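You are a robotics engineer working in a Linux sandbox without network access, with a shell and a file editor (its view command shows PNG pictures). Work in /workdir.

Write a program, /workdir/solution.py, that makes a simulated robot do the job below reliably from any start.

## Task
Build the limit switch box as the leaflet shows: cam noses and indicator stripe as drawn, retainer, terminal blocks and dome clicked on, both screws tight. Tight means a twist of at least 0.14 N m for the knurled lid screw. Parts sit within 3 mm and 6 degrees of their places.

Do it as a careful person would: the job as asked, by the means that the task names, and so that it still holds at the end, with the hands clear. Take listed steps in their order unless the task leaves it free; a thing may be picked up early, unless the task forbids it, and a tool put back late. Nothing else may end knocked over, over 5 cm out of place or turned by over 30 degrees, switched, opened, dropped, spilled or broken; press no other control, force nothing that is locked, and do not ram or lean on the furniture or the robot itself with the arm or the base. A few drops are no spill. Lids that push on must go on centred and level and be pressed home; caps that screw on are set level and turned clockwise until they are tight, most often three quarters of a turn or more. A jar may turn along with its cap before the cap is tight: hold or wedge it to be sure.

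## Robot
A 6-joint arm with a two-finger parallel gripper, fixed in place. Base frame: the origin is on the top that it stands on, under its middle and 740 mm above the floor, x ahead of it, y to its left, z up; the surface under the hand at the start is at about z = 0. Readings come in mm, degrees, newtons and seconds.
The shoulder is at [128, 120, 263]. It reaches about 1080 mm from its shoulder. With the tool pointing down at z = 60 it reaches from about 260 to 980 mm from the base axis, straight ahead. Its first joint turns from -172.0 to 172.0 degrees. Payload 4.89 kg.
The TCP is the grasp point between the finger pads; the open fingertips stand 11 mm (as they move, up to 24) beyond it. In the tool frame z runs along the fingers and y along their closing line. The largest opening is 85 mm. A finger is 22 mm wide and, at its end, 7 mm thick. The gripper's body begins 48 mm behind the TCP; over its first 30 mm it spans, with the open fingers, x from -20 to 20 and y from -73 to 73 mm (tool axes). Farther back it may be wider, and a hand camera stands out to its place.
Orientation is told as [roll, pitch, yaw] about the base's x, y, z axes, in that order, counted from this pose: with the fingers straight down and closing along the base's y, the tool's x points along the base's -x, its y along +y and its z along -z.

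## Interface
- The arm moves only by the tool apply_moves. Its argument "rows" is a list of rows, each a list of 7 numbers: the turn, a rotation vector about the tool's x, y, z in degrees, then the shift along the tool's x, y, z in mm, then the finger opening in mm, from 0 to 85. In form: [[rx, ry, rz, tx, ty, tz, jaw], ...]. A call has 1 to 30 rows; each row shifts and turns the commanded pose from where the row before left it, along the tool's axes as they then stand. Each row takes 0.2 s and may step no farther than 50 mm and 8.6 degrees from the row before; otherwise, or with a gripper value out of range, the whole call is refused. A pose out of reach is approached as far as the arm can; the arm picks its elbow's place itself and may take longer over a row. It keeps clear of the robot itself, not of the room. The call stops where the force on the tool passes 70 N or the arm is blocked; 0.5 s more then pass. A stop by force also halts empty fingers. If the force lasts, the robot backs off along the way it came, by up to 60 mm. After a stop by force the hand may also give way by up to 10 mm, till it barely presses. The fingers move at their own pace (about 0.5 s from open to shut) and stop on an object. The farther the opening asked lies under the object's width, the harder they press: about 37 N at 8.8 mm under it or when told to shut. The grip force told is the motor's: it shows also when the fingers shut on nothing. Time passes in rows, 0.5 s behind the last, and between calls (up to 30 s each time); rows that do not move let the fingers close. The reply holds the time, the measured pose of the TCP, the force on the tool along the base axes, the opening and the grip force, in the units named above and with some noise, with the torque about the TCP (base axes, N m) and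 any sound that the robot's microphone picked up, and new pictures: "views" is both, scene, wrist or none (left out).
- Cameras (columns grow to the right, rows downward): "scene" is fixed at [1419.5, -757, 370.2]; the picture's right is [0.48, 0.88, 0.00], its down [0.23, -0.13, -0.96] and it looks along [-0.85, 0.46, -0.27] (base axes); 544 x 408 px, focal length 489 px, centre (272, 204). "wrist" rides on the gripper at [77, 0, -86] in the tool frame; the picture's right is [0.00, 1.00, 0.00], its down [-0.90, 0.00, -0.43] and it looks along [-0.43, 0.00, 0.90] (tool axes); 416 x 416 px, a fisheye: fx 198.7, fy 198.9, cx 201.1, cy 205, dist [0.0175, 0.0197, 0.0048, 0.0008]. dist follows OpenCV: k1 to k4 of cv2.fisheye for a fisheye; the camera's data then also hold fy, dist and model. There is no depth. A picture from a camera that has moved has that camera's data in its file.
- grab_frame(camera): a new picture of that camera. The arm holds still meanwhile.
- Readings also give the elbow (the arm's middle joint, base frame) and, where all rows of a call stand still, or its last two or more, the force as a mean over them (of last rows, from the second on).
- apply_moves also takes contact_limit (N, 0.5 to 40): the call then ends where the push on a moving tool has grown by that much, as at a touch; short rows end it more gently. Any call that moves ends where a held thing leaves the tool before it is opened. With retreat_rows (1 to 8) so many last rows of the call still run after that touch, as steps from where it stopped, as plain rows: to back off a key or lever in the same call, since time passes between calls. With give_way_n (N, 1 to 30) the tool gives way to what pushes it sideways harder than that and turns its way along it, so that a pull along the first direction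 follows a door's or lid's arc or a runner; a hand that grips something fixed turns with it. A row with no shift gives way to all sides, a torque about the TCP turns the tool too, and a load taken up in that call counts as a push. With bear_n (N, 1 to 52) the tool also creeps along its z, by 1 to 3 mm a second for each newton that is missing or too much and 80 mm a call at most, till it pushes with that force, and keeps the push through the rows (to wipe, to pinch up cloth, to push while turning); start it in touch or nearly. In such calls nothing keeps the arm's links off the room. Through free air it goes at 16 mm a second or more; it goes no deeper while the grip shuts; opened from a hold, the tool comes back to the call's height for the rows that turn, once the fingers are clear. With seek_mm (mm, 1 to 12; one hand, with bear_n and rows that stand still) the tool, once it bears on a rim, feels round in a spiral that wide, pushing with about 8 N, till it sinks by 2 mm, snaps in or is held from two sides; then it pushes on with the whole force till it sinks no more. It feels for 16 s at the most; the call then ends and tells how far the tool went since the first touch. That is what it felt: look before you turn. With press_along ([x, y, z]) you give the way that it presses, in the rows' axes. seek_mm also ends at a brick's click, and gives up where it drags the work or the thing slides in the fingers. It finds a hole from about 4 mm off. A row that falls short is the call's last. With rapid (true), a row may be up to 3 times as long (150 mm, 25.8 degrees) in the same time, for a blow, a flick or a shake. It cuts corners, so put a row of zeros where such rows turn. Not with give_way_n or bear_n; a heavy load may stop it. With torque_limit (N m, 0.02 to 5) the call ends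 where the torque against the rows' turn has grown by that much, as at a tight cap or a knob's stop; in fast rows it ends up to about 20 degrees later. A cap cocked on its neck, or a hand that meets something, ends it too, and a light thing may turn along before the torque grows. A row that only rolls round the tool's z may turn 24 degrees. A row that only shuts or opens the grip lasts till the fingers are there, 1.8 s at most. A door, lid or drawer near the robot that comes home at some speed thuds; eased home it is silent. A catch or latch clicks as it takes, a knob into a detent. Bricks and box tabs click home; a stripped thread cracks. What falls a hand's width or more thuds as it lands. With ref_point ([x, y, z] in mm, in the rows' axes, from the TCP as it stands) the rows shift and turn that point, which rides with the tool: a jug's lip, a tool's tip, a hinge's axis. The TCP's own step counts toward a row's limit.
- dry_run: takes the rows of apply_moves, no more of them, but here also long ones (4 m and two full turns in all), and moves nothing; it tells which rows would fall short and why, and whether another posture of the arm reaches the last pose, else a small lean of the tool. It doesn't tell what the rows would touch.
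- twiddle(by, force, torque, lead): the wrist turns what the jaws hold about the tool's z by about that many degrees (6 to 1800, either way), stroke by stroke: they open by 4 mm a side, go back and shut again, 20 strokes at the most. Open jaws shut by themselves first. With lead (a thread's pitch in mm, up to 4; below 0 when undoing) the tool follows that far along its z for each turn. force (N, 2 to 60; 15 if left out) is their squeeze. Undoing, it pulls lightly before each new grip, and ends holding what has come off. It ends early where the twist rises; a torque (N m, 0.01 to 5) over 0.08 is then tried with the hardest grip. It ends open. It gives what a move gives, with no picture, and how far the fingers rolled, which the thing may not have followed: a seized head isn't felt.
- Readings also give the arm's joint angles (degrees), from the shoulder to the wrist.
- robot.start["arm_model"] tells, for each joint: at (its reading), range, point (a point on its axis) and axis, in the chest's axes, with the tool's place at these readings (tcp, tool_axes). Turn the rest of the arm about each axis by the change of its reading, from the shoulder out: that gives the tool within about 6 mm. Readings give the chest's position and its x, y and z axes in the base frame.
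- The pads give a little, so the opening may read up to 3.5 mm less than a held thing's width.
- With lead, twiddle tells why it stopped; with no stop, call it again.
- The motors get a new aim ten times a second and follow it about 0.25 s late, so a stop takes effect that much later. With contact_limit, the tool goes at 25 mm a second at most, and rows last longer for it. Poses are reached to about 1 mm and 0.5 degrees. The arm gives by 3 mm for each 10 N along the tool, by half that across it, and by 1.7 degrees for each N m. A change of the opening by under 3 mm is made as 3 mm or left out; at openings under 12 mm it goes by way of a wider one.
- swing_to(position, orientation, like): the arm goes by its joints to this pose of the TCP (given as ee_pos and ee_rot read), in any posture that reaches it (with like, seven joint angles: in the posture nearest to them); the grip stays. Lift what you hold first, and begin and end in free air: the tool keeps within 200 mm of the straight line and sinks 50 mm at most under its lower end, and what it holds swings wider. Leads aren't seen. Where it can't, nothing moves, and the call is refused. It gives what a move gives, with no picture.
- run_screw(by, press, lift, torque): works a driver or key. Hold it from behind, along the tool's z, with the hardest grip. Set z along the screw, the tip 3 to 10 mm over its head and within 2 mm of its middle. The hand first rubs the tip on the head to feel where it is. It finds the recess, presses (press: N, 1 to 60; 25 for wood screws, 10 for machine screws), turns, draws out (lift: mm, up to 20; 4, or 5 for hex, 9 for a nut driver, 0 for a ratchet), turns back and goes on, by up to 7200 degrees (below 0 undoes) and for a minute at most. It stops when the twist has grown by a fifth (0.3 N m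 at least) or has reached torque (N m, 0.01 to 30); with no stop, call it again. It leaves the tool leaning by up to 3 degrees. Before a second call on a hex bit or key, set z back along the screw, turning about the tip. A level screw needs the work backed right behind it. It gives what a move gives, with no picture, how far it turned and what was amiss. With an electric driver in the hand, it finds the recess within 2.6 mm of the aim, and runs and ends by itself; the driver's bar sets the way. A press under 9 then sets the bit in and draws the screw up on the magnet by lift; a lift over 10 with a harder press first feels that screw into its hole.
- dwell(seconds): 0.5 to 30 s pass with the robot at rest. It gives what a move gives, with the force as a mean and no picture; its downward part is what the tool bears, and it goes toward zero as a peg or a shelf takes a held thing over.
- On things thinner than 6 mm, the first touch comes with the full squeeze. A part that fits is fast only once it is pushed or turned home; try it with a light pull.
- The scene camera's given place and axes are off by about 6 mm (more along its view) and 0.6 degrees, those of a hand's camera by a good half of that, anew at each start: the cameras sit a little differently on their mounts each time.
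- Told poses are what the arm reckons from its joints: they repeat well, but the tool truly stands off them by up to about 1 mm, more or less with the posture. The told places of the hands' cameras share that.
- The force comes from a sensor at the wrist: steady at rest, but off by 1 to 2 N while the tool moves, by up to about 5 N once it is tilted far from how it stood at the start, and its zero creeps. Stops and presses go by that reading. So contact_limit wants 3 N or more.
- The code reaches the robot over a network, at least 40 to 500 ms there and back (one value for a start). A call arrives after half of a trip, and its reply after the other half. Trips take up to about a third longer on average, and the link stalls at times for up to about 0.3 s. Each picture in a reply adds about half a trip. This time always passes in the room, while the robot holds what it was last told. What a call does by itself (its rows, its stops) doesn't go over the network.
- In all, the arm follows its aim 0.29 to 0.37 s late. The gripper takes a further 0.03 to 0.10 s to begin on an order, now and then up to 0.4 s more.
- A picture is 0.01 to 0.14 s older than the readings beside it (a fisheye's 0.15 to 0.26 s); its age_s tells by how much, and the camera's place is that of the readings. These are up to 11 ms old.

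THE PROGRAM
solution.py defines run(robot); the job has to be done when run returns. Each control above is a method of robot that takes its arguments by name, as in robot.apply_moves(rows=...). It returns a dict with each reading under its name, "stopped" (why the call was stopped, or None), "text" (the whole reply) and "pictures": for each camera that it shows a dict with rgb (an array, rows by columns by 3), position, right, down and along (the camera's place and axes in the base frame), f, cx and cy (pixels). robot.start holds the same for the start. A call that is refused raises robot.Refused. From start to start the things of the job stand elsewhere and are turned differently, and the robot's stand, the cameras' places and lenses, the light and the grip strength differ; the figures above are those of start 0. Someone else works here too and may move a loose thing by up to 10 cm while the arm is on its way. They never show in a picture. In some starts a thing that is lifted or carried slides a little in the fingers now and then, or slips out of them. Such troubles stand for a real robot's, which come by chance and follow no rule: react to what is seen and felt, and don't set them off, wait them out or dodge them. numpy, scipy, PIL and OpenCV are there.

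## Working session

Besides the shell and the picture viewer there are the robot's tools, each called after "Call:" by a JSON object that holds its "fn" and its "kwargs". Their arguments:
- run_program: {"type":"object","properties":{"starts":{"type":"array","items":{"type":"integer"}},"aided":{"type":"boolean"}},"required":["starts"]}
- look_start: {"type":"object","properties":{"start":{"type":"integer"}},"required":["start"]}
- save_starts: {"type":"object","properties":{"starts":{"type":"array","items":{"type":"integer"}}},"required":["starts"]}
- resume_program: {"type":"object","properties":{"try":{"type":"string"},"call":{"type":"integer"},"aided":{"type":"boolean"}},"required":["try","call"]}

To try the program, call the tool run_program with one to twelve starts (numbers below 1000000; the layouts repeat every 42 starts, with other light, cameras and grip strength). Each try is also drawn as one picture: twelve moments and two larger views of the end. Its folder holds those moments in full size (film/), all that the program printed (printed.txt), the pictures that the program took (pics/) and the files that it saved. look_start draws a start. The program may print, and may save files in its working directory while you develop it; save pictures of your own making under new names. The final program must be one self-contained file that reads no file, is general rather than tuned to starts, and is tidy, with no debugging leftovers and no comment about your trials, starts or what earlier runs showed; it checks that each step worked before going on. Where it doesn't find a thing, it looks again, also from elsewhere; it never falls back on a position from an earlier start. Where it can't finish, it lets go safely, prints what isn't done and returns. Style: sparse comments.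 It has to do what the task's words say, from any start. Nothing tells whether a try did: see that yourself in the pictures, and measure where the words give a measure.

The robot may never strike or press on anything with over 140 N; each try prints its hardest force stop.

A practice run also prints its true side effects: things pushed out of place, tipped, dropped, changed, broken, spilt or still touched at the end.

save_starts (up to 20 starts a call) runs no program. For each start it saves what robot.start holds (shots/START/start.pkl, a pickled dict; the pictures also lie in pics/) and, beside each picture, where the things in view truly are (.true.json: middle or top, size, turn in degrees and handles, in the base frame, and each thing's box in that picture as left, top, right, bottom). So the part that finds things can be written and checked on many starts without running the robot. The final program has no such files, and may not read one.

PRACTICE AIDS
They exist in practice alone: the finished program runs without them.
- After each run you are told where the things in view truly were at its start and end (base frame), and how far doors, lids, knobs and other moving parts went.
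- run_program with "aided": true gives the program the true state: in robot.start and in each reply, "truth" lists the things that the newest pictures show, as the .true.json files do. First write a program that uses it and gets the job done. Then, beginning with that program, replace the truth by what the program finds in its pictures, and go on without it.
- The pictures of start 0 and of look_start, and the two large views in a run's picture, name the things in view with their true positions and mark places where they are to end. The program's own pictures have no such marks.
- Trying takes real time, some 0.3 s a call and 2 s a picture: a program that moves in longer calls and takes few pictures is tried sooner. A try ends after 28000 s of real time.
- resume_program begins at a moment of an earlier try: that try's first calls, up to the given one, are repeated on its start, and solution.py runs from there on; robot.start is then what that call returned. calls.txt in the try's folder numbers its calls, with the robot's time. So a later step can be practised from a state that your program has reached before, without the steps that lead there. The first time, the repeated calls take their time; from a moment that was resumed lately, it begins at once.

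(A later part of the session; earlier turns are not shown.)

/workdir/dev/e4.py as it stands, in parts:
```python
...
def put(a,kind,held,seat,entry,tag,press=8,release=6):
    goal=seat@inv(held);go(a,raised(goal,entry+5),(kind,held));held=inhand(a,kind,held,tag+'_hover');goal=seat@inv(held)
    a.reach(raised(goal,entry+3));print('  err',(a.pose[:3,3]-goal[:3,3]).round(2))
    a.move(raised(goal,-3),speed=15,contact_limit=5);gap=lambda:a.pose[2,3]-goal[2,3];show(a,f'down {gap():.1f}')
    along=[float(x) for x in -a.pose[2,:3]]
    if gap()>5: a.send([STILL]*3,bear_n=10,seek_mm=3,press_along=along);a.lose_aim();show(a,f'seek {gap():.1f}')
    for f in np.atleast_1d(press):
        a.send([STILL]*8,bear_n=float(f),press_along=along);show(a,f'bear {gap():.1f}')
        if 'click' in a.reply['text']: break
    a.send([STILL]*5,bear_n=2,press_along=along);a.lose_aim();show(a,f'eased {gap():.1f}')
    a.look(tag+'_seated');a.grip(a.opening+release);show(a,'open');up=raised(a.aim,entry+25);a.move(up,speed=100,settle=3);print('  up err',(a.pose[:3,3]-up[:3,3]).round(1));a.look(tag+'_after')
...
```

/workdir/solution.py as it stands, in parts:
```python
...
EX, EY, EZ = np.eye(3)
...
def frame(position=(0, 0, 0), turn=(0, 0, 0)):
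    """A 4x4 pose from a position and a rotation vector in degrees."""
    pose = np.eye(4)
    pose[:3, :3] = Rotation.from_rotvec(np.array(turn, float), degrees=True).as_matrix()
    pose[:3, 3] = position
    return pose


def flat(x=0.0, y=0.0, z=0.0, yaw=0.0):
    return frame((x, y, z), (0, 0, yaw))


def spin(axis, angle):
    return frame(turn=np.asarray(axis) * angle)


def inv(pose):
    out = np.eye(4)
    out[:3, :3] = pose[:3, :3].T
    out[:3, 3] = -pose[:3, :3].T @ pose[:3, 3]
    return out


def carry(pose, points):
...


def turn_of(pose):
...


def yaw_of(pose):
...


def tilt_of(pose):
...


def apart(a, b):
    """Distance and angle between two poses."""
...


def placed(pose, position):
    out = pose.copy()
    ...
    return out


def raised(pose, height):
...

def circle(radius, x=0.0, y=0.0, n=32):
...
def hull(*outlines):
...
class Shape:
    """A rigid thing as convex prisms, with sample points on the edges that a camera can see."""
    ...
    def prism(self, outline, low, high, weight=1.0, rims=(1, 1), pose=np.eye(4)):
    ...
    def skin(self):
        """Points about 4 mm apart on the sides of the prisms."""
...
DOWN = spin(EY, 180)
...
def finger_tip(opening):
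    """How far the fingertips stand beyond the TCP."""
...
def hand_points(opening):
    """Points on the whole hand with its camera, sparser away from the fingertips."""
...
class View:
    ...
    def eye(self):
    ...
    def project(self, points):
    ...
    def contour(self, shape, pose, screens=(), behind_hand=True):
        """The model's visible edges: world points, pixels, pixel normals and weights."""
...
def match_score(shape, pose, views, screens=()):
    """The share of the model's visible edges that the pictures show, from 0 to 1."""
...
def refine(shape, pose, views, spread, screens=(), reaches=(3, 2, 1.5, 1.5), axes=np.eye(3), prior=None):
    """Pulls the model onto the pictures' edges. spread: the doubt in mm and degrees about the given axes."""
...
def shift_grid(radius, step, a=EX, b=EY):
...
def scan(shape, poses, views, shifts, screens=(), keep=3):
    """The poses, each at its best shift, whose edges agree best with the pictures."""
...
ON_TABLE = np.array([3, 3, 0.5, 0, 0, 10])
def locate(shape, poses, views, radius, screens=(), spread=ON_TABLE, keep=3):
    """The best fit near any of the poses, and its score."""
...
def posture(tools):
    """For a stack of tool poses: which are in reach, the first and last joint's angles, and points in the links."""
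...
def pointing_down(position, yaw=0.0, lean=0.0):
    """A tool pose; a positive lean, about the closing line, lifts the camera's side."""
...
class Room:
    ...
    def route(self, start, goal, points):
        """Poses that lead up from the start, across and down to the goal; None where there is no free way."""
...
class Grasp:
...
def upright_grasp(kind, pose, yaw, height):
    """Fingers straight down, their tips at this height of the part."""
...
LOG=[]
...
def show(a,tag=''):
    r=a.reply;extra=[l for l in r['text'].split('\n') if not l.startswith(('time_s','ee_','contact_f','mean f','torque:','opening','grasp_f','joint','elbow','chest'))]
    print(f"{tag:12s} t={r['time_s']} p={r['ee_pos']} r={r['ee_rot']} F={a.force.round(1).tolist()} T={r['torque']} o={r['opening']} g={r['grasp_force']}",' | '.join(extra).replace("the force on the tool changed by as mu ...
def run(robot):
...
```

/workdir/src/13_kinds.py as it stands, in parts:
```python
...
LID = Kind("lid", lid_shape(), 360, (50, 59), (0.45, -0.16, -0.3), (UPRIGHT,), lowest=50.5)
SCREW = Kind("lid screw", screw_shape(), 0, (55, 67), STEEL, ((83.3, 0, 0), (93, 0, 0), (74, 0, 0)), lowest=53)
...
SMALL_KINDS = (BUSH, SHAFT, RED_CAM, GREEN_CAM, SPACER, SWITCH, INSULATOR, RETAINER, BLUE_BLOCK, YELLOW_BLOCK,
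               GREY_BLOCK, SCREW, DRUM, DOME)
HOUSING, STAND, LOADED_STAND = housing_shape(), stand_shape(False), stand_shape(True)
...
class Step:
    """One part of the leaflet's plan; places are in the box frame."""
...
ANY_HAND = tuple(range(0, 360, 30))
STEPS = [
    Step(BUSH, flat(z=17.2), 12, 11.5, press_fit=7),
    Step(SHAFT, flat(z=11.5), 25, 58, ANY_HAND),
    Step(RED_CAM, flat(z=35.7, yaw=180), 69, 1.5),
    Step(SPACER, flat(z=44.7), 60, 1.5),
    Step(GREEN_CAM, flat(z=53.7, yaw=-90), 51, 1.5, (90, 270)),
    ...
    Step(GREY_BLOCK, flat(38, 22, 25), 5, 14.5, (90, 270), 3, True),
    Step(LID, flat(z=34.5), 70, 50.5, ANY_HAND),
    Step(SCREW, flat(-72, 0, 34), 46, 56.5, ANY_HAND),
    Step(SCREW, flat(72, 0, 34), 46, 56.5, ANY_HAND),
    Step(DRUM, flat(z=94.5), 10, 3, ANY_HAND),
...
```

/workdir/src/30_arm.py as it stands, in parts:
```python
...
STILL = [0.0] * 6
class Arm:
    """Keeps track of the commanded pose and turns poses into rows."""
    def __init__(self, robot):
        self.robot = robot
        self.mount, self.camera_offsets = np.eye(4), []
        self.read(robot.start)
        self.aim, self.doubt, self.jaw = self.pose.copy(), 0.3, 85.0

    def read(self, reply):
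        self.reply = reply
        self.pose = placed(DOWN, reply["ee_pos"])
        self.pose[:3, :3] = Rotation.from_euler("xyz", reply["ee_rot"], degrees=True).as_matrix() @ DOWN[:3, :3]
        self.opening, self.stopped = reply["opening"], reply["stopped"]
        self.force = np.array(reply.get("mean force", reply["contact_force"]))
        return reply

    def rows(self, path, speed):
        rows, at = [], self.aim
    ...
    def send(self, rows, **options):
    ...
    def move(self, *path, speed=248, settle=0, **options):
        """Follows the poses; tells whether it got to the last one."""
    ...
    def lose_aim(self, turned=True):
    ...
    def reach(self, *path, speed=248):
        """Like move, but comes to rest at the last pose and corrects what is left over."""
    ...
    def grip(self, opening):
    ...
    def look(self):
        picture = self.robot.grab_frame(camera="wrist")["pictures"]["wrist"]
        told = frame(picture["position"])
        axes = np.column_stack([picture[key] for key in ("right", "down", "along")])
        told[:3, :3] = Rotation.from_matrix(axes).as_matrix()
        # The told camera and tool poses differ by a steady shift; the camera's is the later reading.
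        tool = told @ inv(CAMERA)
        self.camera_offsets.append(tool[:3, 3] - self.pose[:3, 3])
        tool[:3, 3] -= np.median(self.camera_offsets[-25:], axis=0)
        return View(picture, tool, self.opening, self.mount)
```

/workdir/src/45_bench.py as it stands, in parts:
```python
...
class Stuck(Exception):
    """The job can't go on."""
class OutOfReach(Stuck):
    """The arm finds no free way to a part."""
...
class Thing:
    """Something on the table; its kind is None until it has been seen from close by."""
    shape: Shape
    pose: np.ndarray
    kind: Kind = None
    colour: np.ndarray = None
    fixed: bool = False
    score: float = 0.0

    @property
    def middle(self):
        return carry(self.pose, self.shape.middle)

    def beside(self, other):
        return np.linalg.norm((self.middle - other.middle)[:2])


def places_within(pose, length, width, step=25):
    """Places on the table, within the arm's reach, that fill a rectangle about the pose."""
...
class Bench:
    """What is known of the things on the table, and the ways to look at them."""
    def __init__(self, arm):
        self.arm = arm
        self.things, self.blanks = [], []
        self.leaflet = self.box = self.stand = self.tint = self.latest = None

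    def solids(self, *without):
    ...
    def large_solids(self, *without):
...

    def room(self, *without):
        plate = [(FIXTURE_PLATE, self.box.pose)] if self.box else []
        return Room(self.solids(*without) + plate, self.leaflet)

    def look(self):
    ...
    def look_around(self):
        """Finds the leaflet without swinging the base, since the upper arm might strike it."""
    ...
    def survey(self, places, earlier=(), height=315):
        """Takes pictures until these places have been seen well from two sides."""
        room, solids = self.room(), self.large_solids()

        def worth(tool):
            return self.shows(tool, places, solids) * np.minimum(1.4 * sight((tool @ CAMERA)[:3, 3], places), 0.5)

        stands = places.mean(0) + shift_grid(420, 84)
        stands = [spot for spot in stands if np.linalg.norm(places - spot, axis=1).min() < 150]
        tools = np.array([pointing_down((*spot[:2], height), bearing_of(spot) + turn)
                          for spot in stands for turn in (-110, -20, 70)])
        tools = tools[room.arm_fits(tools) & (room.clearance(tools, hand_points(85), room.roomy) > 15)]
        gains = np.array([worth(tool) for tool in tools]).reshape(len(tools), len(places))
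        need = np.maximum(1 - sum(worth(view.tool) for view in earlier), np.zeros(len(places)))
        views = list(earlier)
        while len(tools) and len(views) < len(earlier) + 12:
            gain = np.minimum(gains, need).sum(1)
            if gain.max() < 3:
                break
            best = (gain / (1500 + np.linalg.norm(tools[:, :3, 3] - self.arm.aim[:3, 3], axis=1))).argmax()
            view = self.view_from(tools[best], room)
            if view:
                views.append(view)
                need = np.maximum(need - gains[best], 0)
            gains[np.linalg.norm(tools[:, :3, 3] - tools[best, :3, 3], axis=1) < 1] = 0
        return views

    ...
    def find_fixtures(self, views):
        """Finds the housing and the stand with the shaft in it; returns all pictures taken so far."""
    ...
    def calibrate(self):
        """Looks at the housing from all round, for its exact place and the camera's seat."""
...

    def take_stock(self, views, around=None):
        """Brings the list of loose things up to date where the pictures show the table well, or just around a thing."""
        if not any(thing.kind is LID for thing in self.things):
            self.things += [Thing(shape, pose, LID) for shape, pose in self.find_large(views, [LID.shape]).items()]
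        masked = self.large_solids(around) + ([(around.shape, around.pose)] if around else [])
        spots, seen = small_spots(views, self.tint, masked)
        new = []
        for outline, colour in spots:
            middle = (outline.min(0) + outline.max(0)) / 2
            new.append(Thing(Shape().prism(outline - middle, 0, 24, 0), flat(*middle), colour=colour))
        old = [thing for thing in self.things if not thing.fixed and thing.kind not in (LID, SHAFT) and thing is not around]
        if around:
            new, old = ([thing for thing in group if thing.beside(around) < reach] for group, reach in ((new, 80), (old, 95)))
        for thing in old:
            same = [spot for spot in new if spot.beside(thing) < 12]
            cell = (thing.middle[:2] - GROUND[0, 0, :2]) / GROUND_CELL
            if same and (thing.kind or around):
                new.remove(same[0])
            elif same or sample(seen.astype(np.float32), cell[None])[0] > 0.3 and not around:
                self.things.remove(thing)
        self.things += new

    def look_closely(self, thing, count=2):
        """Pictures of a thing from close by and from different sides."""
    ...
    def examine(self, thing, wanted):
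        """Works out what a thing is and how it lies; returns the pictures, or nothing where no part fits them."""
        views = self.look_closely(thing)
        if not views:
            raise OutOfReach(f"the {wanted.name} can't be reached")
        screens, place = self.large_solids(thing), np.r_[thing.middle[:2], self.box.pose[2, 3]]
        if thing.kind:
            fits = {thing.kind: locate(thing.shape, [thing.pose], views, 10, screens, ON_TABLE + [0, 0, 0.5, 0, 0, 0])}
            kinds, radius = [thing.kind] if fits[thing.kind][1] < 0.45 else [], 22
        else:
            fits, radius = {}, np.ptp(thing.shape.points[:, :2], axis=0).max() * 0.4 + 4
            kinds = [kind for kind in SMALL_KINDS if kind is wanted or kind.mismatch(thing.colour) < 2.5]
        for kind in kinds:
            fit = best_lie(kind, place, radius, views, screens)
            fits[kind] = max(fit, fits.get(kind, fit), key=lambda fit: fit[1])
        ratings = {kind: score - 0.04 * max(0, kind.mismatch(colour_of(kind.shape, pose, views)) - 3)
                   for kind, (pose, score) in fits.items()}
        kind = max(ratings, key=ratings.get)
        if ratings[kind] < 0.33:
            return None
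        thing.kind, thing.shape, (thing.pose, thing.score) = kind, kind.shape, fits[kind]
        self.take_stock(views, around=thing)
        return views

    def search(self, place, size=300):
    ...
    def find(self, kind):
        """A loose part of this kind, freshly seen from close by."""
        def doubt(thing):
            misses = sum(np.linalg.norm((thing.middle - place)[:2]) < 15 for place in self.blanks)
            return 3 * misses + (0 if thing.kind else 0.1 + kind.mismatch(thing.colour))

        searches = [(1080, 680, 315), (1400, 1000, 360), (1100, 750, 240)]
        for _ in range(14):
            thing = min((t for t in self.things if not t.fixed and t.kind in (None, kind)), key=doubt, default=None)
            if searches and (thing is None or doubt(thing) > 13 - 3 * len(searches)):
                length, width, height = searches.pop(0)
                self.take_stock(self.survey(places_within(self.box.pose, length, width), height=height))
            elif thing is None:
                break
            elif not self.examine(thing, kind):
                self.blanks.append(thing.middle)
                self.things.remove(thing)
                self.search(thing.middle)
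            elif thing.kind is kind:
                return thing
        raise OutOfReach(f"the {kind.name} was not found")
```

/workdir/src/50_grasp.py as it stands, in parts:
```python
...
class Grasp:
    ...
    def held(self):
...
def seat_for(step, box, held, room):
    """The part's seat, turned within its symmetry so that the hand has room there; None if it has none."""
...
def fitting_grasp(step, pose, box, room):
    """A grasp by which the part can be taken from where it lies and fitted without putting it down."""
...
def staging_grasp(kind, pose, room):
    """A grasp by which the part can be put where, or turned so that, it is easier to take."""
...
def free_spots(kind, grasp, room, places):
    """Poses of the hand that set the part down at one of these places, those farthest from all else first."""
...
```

View /workdir/v/a.jpg

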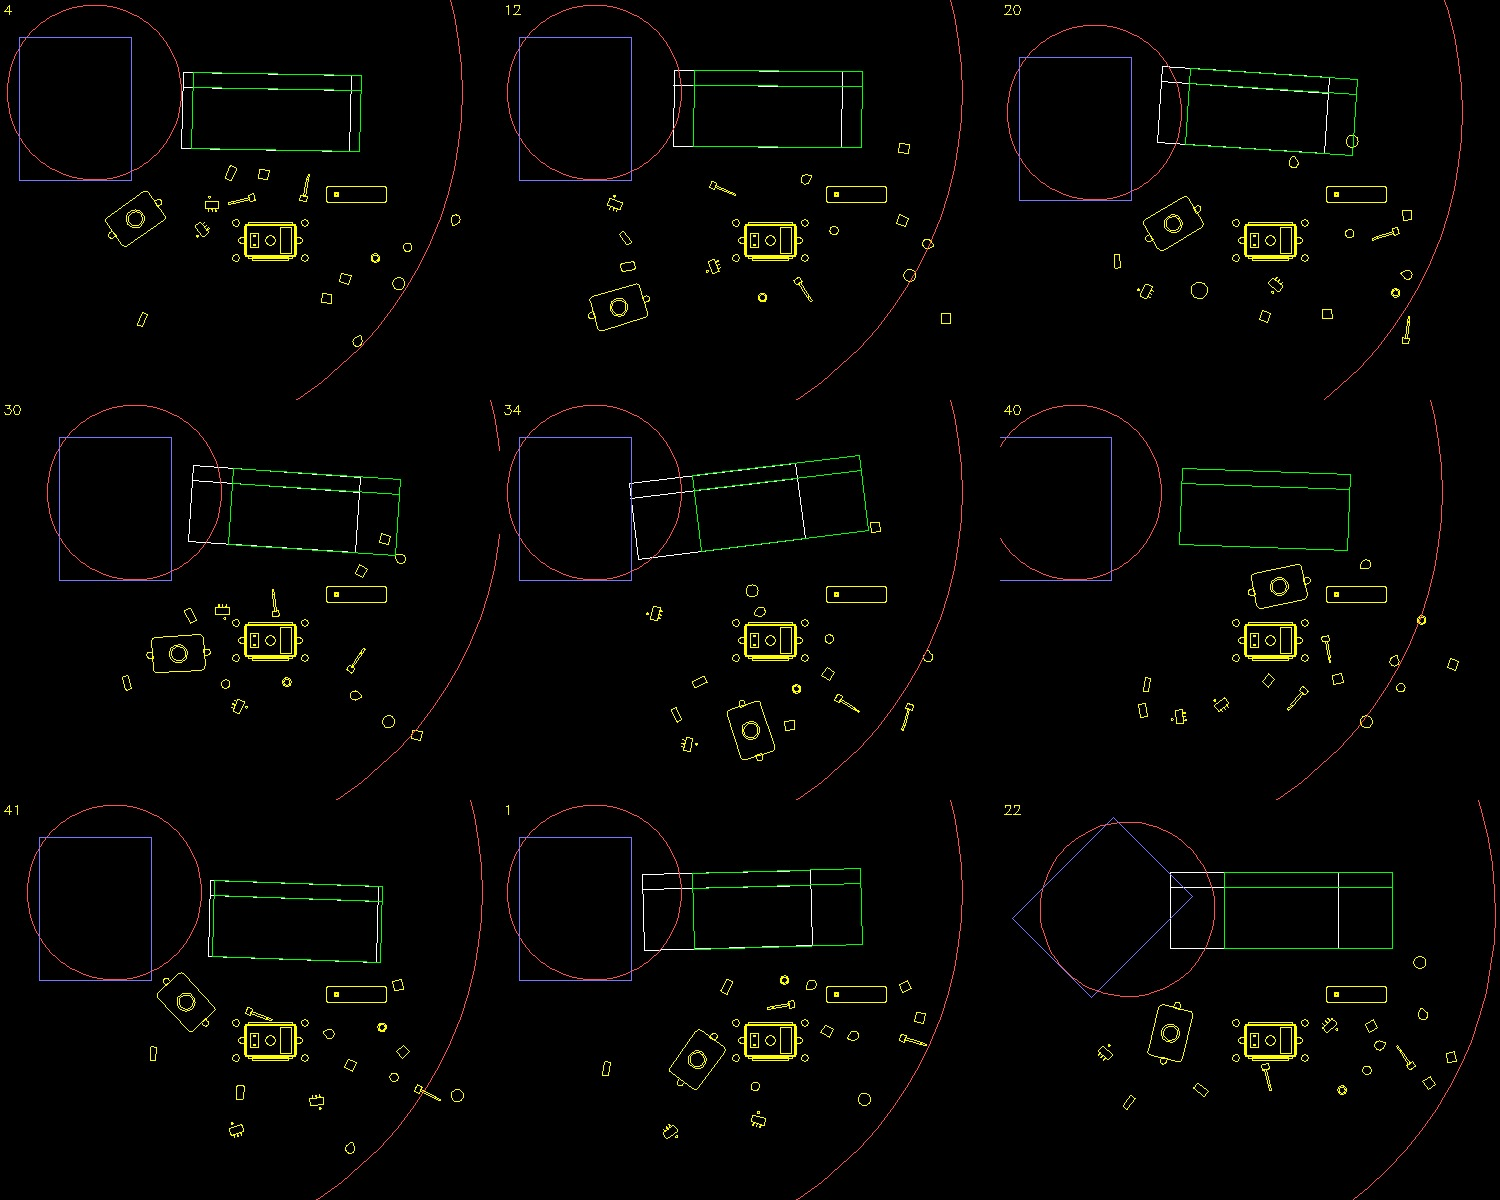

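```bash
cd /workdir; cat > src/60_handling.py <<'E'


# ---------------------------------------------------------------- taking and putting down

class Mishap(Exception):
    """A step went wrong in a way that a fresh attempt may mend."""


class Handler:
    """Takes things, watches them in the fingers and sets them down."""

    def __init__(self, arm, bench):
        self.arm, self.bench = arm, bench
        self.load = self.held = self.doubted = None
        self.width = 0.0

    def travel(self, goal, room):
        points = hand_points(round(self.width if self.load else self.arm.jaw))
        if self.load:
            points = np.vstack([points, carry(self.held, self.load.shape.skin[::7])])
        path = room.route(self.arm.aim, goal, points)
        if path is None:
            raise OutOfReach("the arm finds no free way")
        arrived = self.arm.reach(*path)
        self.check_grip()
        if not arrived:
            raise Mishap("the arm was stopped on its way")

    def lift(self, height):
        self.arm.reach(raised(self.arm.aim, height), speed=120)
        self.check_grip()

    def touch_down(self, goal, speed=20, limit=5):
        """Moves gently toward the goal; tells how far over it the hand has stopped."""
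        self.arm.move(goal, speed=speed, contact_limit=limit)
        self.check_grip()
        return self.arm.pose[2, 3] - goal[2, 3]

    def check_grip(self):
        if self.load and self.arm.opening < self.width - 3:
            name, self.load = self.load.kind.name, None
            self.bench.unsettled.append(self.arm.pose[:3, 3])
            raise Mishap(f"the {name} has left the fingers")

    def take(self, thing, grasp):
        """Checks that the part still lies where it was seen, and closes the fingers on it."""
        arm, bench, shape = self.arm, self.bench, thing.shape
        arm.jaw = float(grasp.opening)
        self.travel(raised(grasp.tool, 40), bench.room())
        view, screens = bench.look(), bench.screens(thing)
        seen, score = locate(shape, [thing.pose], [view], 5, screens)
        note('pre', round(score, 2), round(thing.score, 2), seen[:3, 3] - thing.pose[:3, 3])  #dev
        if score > 0.45 * thing.score and apart(seen, thing.pose)[0] < 2.5:
            seen = refine(shape, thing.pose, [view, *thing.views], ON_TABLE + [0, 0, 0.5, 0, 0, 0], screens)
        elif self.doubted is not None and apart(self.doubted, thing.pose)[0] < 1.5:
            seen = thing.pose
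        else:
            self.doubted = thing.pose
            raise Mishap(f"the {thing.kind.name} is not where it was")
        shift = seen @ inv(thing.pose) if thing.kind.pinched or tilt_of(seen) > 10 else frame(seen[:3, 3] - thing.pose[:3, 3])
        tool = shift @ grasp.tool
        tool[2, 3] = grasp.tool[2, 3] + np.clip(tool[2, 3] - grasp.tool[2, 3], -0.5, 1)
        arm.reach(raised(tool, 28))
        if not arm.move(tool, speed=25, contact_limit=6, settle=2) and arm.pose[2, 3] > tool[2, 3] + 1.5:
            self.lift(40)
            bench.unsettled.append(thing.middle)
            raise Mishap(f"the fingers met something beside the {thing.kind.name}")
        arm.grip(grasp.width - thing.kind.squeeze)
        note('closed', round(grasp.width, 1), arm.opening, arm.reply['grasp_force'])  #dev
        if abs(arm.opening - grasp.width + 1) > 4:
            self.let_go(grasp.opening, 40)
            raise Mishap(f"the fingers did not close on the {thing.kind.name}")
        self.load, self.width, self.held = thing, arm.opening, inv(arm.pose) @ shift @ grasp.part
        self.held[1, 3] = grasp.held[1, 3]
        bench.things.remove(thing)

    def watch_load(self):
        """Measures the part's place in the fingers; tells whether it sits as it was taken."""
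        view, shape = self.bench.look(), self.load.shape
        axes, expected = view.tool[:3, :3], view.tool @ self.held
        firm = refine(shape, expected, [view], np.array([1, 0.5, 0.1, 0.1, 0.1, 2]), axes=axes)
        guesses = [view.tool @ spin(EY, angle) @ self.held for angle in range(-24, 25, 6)]
        guesses = scan(shape, guesses, [view], shift_grid(12, 1, axes[:, 0], axes[:, 2]))
        loose = [refine(shape, pose, [view], np.array([2, 0.5, 2, 1, 5, 5]), axes=axes) for pose in guesses]
        firm_score, *scores = (match_score(shape, pose, [view]) for pose in (firm, *loose))
        for tag, pose, score in (('firm', firm, firm_score), ('loose', loose[np.argmax(scores)], max(scores))):  #dev
            change = inv(view.tool) @ pose  #dev
            note(tag, round(score, 2), change[:3, 3] - self.held[:3, 3], turn_of(change @ inv(self.held)))  #dev
        sketch(view, [(shape, firm)], [(shape, loose[np.argmax(scores)])])  #dev
        if firm_score < max(scores) - 0.12:
            self.held = inv(view.tool) @ loose[np.argmax(scores)]
            return False
        self.held = inv(view.tool) @ firm
        return True

    def let_go(self, opening, height):
        self.load = None
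        self.arm.grip(opening)
        self.lift(height)

    def set_down(self, tool):
        """Stands the part on the table with the hand at this pose."""
        thing = self.load
        self.travel(raised(tool, 32), self.bench.room())
        if self.touch_down(raised(tool, -3), 25, 4) > 12:
            self.lift(35)
            self.bench.unsettled.append(tool[:3, 3])
            raise Mishap("something lies where a part was to be put down")
        thing.pose, thing.views = self.arm.pose @ self.held, []
        self.bench.things.append(thing)
        self.let_go(self.width + 10, 45)

    def put_aside(self, end_lean, suits=lambda pose: True):
        """Sets the part down at a free place, if possible in a pose that suits what comes next."""
        grasp = Grasp(self.arm.aim, self.arm.aim @ self.held, self.width, 0, end_lean, round(self.width) + 10)
        tools = list(itertools.islice(free_spots(self.load.kind, grasp, self.bench.room(), self.bench.places), 60))
        for tool in itertools.chain((tool for tool in tools if suits(tool @ self.held)), tools):
            try:
                return self.set_down(tool)
            except OutOfReach:
                continue
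        raise Stuck(f"there is no free place for the {self.load.kind.name}")
E
cat > src/70_builder.py <<'E'


# ---------------------------------------------------------------- building

class Builder(Handler):
    """Works through the leaflet."""

    def __init__(self, robot):
        arm = Arm(robot)
        super().__init__(arm, Bench(arm))
        self.done = 0

    def explore(self):
        bench = self.bench
        views = bench.find_fixtures(bench.look_around())
        views = bench.survey(places_within(bench.box.pose, 1080, 680), views)
        bench.take_stock(views)
        bench.calibrate()
        bench.take_stock(views)
        bench.mark_places()

    def build(self):
        if self.bench.box is None:  #dev
            self.explore()
            checkpoint(self)  #dev
        for step in STEPS[self.done:]:
            self.fit(step)
            self.done += 1
            checkpoint(self)  #dev

    def fit(self, step):
        """Fits one part, mending what goes wrong on the way."""
        for _ in range(10):
            try:
                self.fetch(step)
                self.insert(step)
                thing, height = self.inspect(step)
                if thing and step.press_fit and (height > 1.2 or step.clicks and not self.arm.clicked):
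                    self.press_on(step, thing)
                    thing, height = self.inspect(step)
                if step.kind is SCREW:
                    self.tighten(step, thing)
                thing.fixed = True
                self.bench.things.append(thing)
                return
            except Mishap as mishap:
                note('MISHAP', mishap)  #dev
                if self.load:
                    self.put_aside(0)
        raise Stuck(f"the {step.kind.name} could not be fitted")

    def fetch(self, step):
        """Ends with the part in the fingers, held so that it can be fitted."""
        bench, kind = self.bench, step.kind
        for _ in range(5):
            thing = bench.find(kind)
            room = bench.room(thing)
            note('found', kind.name, thing.pose[:3, 3], round(yaw_of(thing.pose)), round(tilt_of(thing.pose)), round(thing.score, 2))  #dev
            sketch(thing.views[0], [(thing.shape, thing.pose)])  #dev
            grasp = fitting_grasp(step, thing.pose, bench.box.pose, room)
            if grasp:
                note('fitting', round(grasp.cost), round(tilt_of(grasp.tool @ DOWN)), round(grasp.end_lean), grasp.opening)  #dev
                self.take(thing, grasp)
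                self.lift(40)
                self.watch_load()
                return
            grasp = staging_grasp(kind, thing.pose, room)
            if not grasp:
                raise OutOfReach(f"the {kind.name} can't be reached")
            note('staging', round(grasp.cost), round(tilt_of(grasp.tool @ DOWN)), round(grasp.end_lean), grasp.opening)  #dev
            self.take(thing, grasp)
            self.lift(30)
            self.watch_load()
            self.put_aside(grasp.end_lean, lambda pose: kind is not SCREW or fitting_grasp(step, pose, bench.box.pose, room))
        raise Stuck(f"the {kind.name} can't be brought into a pose in which it can be taken")

    def insert(self, step):
        arm, bench = self.arm, self.bench
        room = bench.room()
        seat = seat_for(step, bench.box.pose, self.held, room)
        if seat is None:
            raise Mishap("the hand has no room at the seat")
        self.travel(raised(seat @ inv(self.held), step.entry + 8), room)
        if not self.watch_load():
            note('SLID')  #dev
        goal = bench.drift([(self.load.shape, arm.pose @ self.held)]) @ seat @ inv(self.held)
        arm.reach(raised(goal, step.entry + 3))
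        arm.clicked = False
        if not self.feel_in(step, goal):
            self.lift(step.entry + 10 - (arm.pose[2, 3] - goal[2, 3]))
            raise Mishap(f"the {step.kind.name} does not go in")
        self.press(step, goal)
        self.let_go(self.width + 6, step.entry + 25)

    def bear(self, force, rows, **options):
        """Pushes straight down with this force."""
        self.arm.send(rows, bear_n=force, press_along=(-self.arm.pose[2, :3]).tolist(), **options)
        self.arm.lose_aim()
        self.check_grip()

    def feel_in(self, step, goal):
        """Lowers the part until only its press fit is left, feeling for the way where it catches."""
        arm, tries, last = self.arm, 0, np.inf
        while tries < 4:
            gap = self.touch_down(placed(arm.aim, [*arm.aim[:2, 3], goal[2, 3] - 3])) - 3
            note('gap', round(gap, 1), arm.pose[:2, 3] - goal[:2, 3])  #dev
            if gap < step.press_fit + 1.5:
                return True
            tries, last = (tries if gap > last - 3 else 0) + 1, gap
            if tries % 2 or not step.kind.period:
                self.bear(10, [STILL] * 3, seek_mm=2 + tries)
            else:
                self.bear(8, [[0, 0, tries * turn / 2, 0, 0, 0] for turn in (1, 1, -1, -1, -1, -1, 1, 1) for _ in range(2)])
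            self.bear(2, [STILL] * 4)
        return False

    def press(self, step, goal):
        for force in (20, 35, 50) if step.press_fit else (8,):
            self.bear(force, [STILL] * 8)
            gap = self.arm.pose[2, 3] - goal[2, 3]
            note('press', force, round(gap, 1), self.arm.clicked)  #dev
            if self.arm.clicked or gap < 0.3 and not step.clicks:
                break
        self.bear(2, [STILL] * 5)
        note('eased', round(self.arm.pose[2, 3] - goal[2, 3], 1))  #dev

    def press_on(self, step, thing):
        """Presses a part home with the closed fingertips."""
        seat = self.bench.box.pose @ step.seat
        top = carry(seat, EZ * thing.shape.points[:, 2].max()) + EZ * finger_tip(0)
        tools = np.array([pointing_down(top, yaw_of(self.bench.box.pose) + hand) for hand in step.hands])
        tool = tools[np.abs(posture(tools)[2]).argmin()]
        self.arm.grip(0)
        self.travel(raised(tool, step.entry + 8), self.bench.room())
        self.touch_down(raised(tool, -3))
        self.press(step, tool)
        self.lift(40)

    def inspect(self, step):
        """Looks for the part on or over its seat; returns it and how much too high it stands."""
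        bench, shape = self.bench, step.kind.shape
        seat = bench.box.pose @ step.seat
        thing = Thing(shape, seat, step.kind)
        bench.things.append(thing)
        views, screens = bench.look_closely(thing), bench.screens(thing)
        bench.things.remove(thing)
        guesses = scan(shape, [raised(seat, height) for height in np.arange(-4, step.entry + 3)], views, shift_grid(1, 1), screens)
        fits = [refine(shape, pose, views, np.array([1, 1, 1, 1, 1, 3 * bool(step.kind.period)]), screens) for pose in guesses]
        scores = [match_score(shape, pose, views, screens) for pose in fits]
        thing.pose, thing.score, thing.views = fits[np.argmax(scores)], max(scores), views
        note('inspect', step.kind.name, round(thing.score, 2), (inv(seat) @ thing.pose)[:3, 3], turn_of(inv(seat) @ thing.pose))  #dev
        for view in views: sketch(view, [(shape, thing.pose, screens)])  #dev
        return thing, thing.pose[2, 3] - seat[2, 3]

    def tighten(self, step, thing):
        arm = self.arm
        self.bench.things.append(thing)
        pose = flat(*thing.pose[:3, 3])
        grasps = [upright_grasp(SCREW, pose, yaw, step.tips) for yaw in yaw_of(self.bench.box.pose) + np.arange(0, 360, 90)]
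        grasp = min(grasps, key=lambda grasp: abs(posture(grasp.tool[None])[2][0]))
        arm.jaw = grasp.width + 10
        self.travel(raised(grasp.tool, 25), self.bench.room())
        self.touch_down(grasp.tool)
        for _ in range(3):
            arm.read(arm.robot.twiddle(by=1080, force=15, torque=0.2, lead=0.8))
            arm.lose_aim()
            self.bench.look()
        self.lift(40)
        self.bench.things.remove(thing)
        thing.pose = self.inspect(step)[0].pose


def run(robot):
    builder = Builder(robot)
    restore(builder)  #dev
    try:
        builder.build()
    except Stuck as problem:
        print(f"Not finished: {problem}.")
E
python3 - <<'E'
p='/workdir/src/45_bench.py';s=open(p).read()
s=s.replace('''    score: float = 0.0

    @property
    def middle''','''    score: float = 0.0
    views: tuple = ()

    @property
    def middle''')
s=s.replace('''        self.things, self.blanks = [], []
        self.leaflet = self.box = self.stand = self.tint = self.latest = None
''','''        self.things, self.blanks, self.unsettled = [], [], []
        self.leaflet = self.box = self.stand = self.tint = self.latest = self.places = None
''')
s=s.replace('''    def room(self, *without):''','''    def screens(self, thing):
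        """The known things that may hide this one."""
        near = [other for other in self.things if other.kind and not other.fixed and other.beside(thing) < 70]
        return self.large_solids(thing, *near) + [(other.shape, other.pose) for other in near if other is not thing]

    def room(self, *without):''')
s=s.replace('''    def take_stock(self''','''    def drift(self, screens):
        """How the box has seemingly moved in the latest picture, through the arm's errors in this posture."""
        target = next((thing for thing in self.things if thing.fixed and thing.kind is LID), self.box)
        screens = screens + self.large_solids(target)
        pose = refine(target.shape, target.pose, [self.latest], np.array([0.7, 0.7, 0.5, 0, 0, 0.2]), screens, (2, 1.5))
        score = match_score(target.shape, pose, [self.latest], screens)
        note('drift', round(score, 2), pose[:3, 3] - target.pose[:3, 3], round(yaw_of(pose @ inv(target.pose)), 2))  #dev
        return pose @ inv(target.pose) if score > 0.45 and apart(pose, target.pose)[0] < 2 else np.eye(4)

    def mark_places(self):
        """Places amid the things, which are sure to be on the table."""
        outline = hull([thing.middle[:2] for thing in self.things]).astype(np.float32)
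        places = places_within(self.box.pose, 1100, 700, 15) * [1, 1, 0]
        self.places = places[[cv2.pointPolygonTest(outline, place[:2].tolist(), False) > 0 for place in places]]

    def take_stock(self''')
s=s.replace('''        thing.kind, thing.shape, (thing.pose, thing.score) = kind, kind.shape, fits[kind]
''','''        thing.kind, thing.shape, thing.views, (thing.pose, thing.score) = kind, kind.shape, views, fits[kind]
''')
s=s.replace('''        kind = max(ratings, key=ratings.get)
''','''        kind = max(ratings, key=ratings.get)
        note('examine', thing.middle, {k.name[:8]: (round(fits[k][1], 2), round(r, 2)) for k, r in ratings.items()})  #dev
''')
s=s.replace('''        searches = [(1080, 680, 315)''','''        while self.unsettled:
            self.search(self.unsettled.pop())
        searches = [(1080, 680, 315)''')
open(p,'w').write(s)
p='/workdir/src/30_arm.py';s=open(p).read()
s=s.replace("        self.mount, self.camera_offsets = np.eye(4), []\n","        self.mount, self.camera_offsets, self.clicked = np.eye(4), [], False\n")
s=s.replace('''        return reply

    def rows''','''        self.clicked |= "click" in reply["text"]
        return reply

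    def rows''')
open(p,'w').write(s)
p='/workdir/src/13_kinds.py';s=open(p).read()
s=s.replace("Step(LID, flat(z=34.5), 70, 50.5, ANY_HAND)","Step(LID, flat(z=34.5), 32, 50.5, ANY_HAND)")
s=s.replace("Step(SCREW, flat(-72, 0, 34), 46, 56.5, ANY_HAND)","Step(SCREW, flat(-72, 0, 34), 46, 57, ANY_HAND)").replace("Step(SCREW, flat(72, 0, 34), 46, 56.5, ANY_HAND)","Step(SCREW, flat(72, 0, 34), 46, 57, ANY_HAND)")
open(p,'w').write(s)
E
cat > dev/harness.py <<'E'


# ---- dev harness
import pickle,base64,time,traceback,zlib
np.set_printoptions(suppress=True,precision=1,linewidth=250)
TRACE=[];LOG=[];SKETCH=[];NCALL=[0];NOW=[0.0];STOP_AFTER=[99];STATES={}
def _fmt(x):
    if isinstance(x,dict): return '{'+', '.join(f'{k}:{_fmt(v)}' for k,v in x.items())+'}'
    if isinstance(x,tuple): return '('+' '.join(_fmt(v) for v in x)+')'
    return str(x)
def note(*a): TRACE.append(f'# {NCALL[0]} '+' '.join(_fmt(x) for x in a))
def sketch(view,*sets):
    for items in sets:
        P=carry(items[0][1],items[0][0].middle);mm=1.0*np.ptp(items[0][0].points,axis=0).max()+6;n=240
        c=view.project(P[None])[0];s=n/(2*min(208,mm*200/np.linalg.norm(P-view.eye)));M=np.array([[s,0,n/2-s*c[0]],[0,s,n/2-s*c[1]]])
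        im=cv2.warpAffine(view.rgb.astype(np.uint8),M,(n,n),flags=cv2.INTER_CUBIC)
        for it in items:
            for p in (view.contour(it[0],it[1],it[2] if len(it)>2 else ())[1]@M[:,:2].T+M[:,2])[::2]: cv2.circle(im,(int(p[0]*8),int(p[1]*8)),6,(255,0,255),-1,cv2.LINE_AA,3)
        SKETCH.append((NCALL[0],cv2.imencode('.jpg',im[...,::-1])[1].tobytes()))
class _Spy:
    def __init__(s,r): s.r=r;s.start=r.start;s.Refused=r.Refused;s.last=None
    def __getattr__(s,name):
        def call(**k):
            NCALL[0]+=1
            try: d=getattr(s.r,name)(**k)
            except s.r.Refused as e: TRACE.append(f'{NCALL[0]} {name} REFUSED {e}');raise
            s.last=d
            if name=='grab_frame': TRACE.append(f'{NCALL[0]} pic {len(LOG)}');return d
            o={a:b for a,b in k.items() if a not in('rows','press_along')}
            if 'rows' in k: o['n']=len(k['rows']);o['j']=round(k['rows'][-1][6])
            extra=[l for l in d['text'].split('\n') if not l.startswith(('time_s','ee_','contact_f','mean f','torque:','opening','grasp_f','joint','elbow','chest'))]
            ex=' | '.join(extra).replace("the force on the tool changed by as much as was asked; the commanded pose now lies on the row's line, as far along as the tool got",'touch')
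            if 'ee_pos' in d: TRACE.append(f"{NCALL[0]} {name[:7]} {_fmt(o)} t={d['time_s']} p={d['ee_pos']} r={d['ee_rot']} F={d.get('mean force',d['contact_force'])} T={d['torque']} o={d['opening']} g={d['grasp_force']} {ex}")
            else: TRACE.append(f'{NCALL[0]} {name} {ex}')
            return d
        return call
_look=Arm.look
def _logged(self):
    v=_look(self);d=self.robot.last;pic=dict(d['pictures']['wrist']);pic['rgb']=cv2.imencode('.png',pic['rgb'])[1].tobytes() if KEEP_PICS else None
    LOG.append(dict(tag=str(NCALL[0]),pic=pic,tool=v.tool.copy(),opening=self.opening,truth=d.get('truth'),mount=self.mount.copy()));return v
Arm.look=_logged
KEEP_PICS=False
_KINDS={k.name:k for k in (*SMALL_KINDS,LID)}
def _state(b):
    B=b.bench;a=b.arm
    th=[('box' if t is B.box else 'stand' if t is B.stand else t.kind.name if t.kind else t.shape.corners[0][:len(t.shape.corners[0])//2,:2].tolist(),t.pose.tolist(),None if t.colour is None else list(map(float,t.colour)),t.fixed,float(t.score)) for t in B.things]
    return dict(call=NCALL[0],things=th,leaflet=B.leaflet.tolist(),tint=B.tint.tolist(),mount=a.mount.tolist(),offs=np.array(a.camera_offsets[-25:]).tolist(),aim=a.aim.tolist(),jaw=a.jaw,done=b.done,outline=hull(B.places[:,:2]).tolist(),home=getattr(b,'leaflet_home',B.leaflet).tolist())
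class _Halt(BaseException): pass
def checkpoint(b):
    STATES[b.done]=_state(b);note('CHECKPOINT',b.done,'t',b.arm.reply['time_s'],'real',round(time.time()-NOW[0]),'cpu',round(time.process_time()))
    if b.done>=STOP_AFTER[0]: raise _Halt
def restore(b):
    if not STATE: return
    S=STATE;B=b.bench;a=b.arm;NCALL[0]=S['call'];b.done=S['done'];B.leaflet=np.array(S['leaflet']);B.tint=np.array(S['tint']);a.mount[:]=S['mount'];a.camera_offsets=list(np.array(S['offs']));a.aim=np.array(S['aim']);a.jaw=S['jaw'];b.leaflet_home=np.array(S['home'])
    for k,p,c,f,sc in S['things']:
        kind=_KINDS.get(k) if isinstance(k,str) else None
        t=Thing(kind.shape if kind else HOUSING if k=='box' else STAND if k=='stand' else Shape().prism(np.array(k),0,24,0),np.array(p),kind,None if c is None else np.array(c),f,sc);B.things.append(t)
        if k=='box': B.box=t
        if k=='stand': B.stand=t
    o=np.array(S['outline'],np.float32);P=places_within(B.box.pose,1100,700,15)*[1,1,0];B.places=P[[cv2.pointPolygonTest(o,p[:2].tolist(),True)>-1 for p in P]];B.look()
_run=run
def run(robot):
    NOW[0]=time.time()
    try: _run(_Spy(robot))
    except _Halt: pass
    except Exception: print(traceback.format_exc()[-1500:]);TRACE.append(traceback.format_exc())
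    finally:
        open('trace.txt','w').write('\n'.join(TRACE)+'\n');pickle.dump(dict(log=LOG,sketch=SKETCH,states=STATES),open('log.pkl','wb'))
        print('calls',NCALL[0],'pics',len(LOG),'real',round(time.time()-NOW[0]),'cpu',round(time.process_time()),'done',max(STATES,default=None),'mishaps',sum('MISHAP' in l for l in TRACE))
STATE=None
E
cat > dev/make.py <<'E'
"""make.py final | dev [stop] | resume RUN DONE [stop]"""
import sys,glob,pickle,re
src=''.join(open(f).read() for f in sorted(glob.glob('/workdir/src/*.py')))
a=sys.argv[1:]
if a[0]=='final':
    src=''.join(l for l in src.splitlines(True) if not l.rstrip().endswith('#dev'))
else:
    src+=open('/workdir/dev/harness.py').read();rest=a[1:]
    if a[0]=='resume':
        S=pickle.load(open(f'/workdir/runs/{a[1]}/log.pkl','rb'))['states'][int(a[2])];src+=f'STATE={S!r}\n';print('resume at call',S['call']);rest=a[3:]
    if rest: src+=f'STOP_AFTER[0]={rest[0]}\n'
compile(src,'solution.py','exec');open('/workdir/solution.py','w').write(src)
E
cat >> dev/lib.py <<'E'
def note(*a): pass
def sketch(*a): pass
E
ls runs/016_start3/pics | head; python3 dev/make.py dev
```

```text
000_scene.json
000_scene.png
000_wrist.json
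000_wrist.png
003_wrist.json
003_wrist.png
006_wrist.json
006_wrist.png
010_wrist.json
010_wrist.png
```

Call:
{"fn": "run_program", "kwargs": {"starts": [9]}}

```text
start 9: the program ran to its end; ended at 976 s after 469 calls; force stops 3, the hardest at 117 N; side effects: switch leaflet is still touched; picture: runs/017_start9/film.png
truly, at the start (base frame, mm): shaft bush middle [750.0, 366.0, 9.0], turned -163.0 degrees; cam shaft middle [615.0, 255.0, 51.0], turned 45.0 degrees; red cam middle [820.0, 294.0, 5.0], turned 2.0 degrees; cam spacer middle [954.0, 124.0, 5.0], turned 1.0 degrees; green cam middle [714.0, 52.0, 5.0], turned -118.0 degrees; microswitch middle [451.0, -30.0, 5.0], turned -129.0 degrees; microswitch middle [224.0, -297.0, 5.0], turned 110.0 degrees; switch insulator middle [614.0, -119.0, 4.0], turned 76.0 degrees; switch box lid middle [478.0, 127.0, 30.0], turned 33.0 degrees; indicator drum middle [746.0, 452.0, 8.0], turned 15.0 degrees; switch retainer middle [376.0, -257.0, 6.0], turned 65.0 degrees; grey terminal block middle [897.0, 22.0, 8.0], turned -13.0 degrees; blue terminal block middle [850.0, 111.0, 8.0], turned -155.0 degrees; yellow terminal block middle [676.0, 389.0, 8.0], turned -96.0 degrees; knurled lid screw middle [823.0, 55.0, 6.0], turned 167.0 degrees; knurled lid screw middle [752.0, 155.0, 6.0], turned -25.0 degrees
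truly, at the end (base frame, mm): cam shaft middle [559.0, 70.0, 28.0], turned 45.0 degrees; green cam middle [582.0, 55.0, 59.0], turned 47.0 degrees; microswitch middle [554.0, 30.0, 58.0], turned 44.0 degrees; switch box lid middle [500.0, 115.0, 35.0], turned 44.0 degrees; indicator drum middle [746.0, 452.0, 8.0], turned 15.0 degrees; switch retainer middle [550.0, 31.0, 75.0], turned 45.0 degrees; grey terminal block middle [897.0, 22.0, 8.0], turned -13.0 degrees; blue terminal block middle [607.0, 83.0, 36.0], turned -134.0 degrees; yellow terminal block middle [622.0, 68.0, 36.0], turned -138.0 degrees; knurled lid screw middle [823.0, 55.0, 6.0], turned 167.0 degrees; knurled lid screw middle [752.0, 155.0, 6.0], turned -25.0 degrees; clear dome middle [225.0, -179.0, 13.0], turned 2.0 degrees; limit switch box leaflet middle [596.0, 270.0, 162.0], turned 44.0 degrees
Not finished: the grey terminal block can't be reached.
calls 469 pics 135 real 870 cpu 122 done 11 mishaps 3
```

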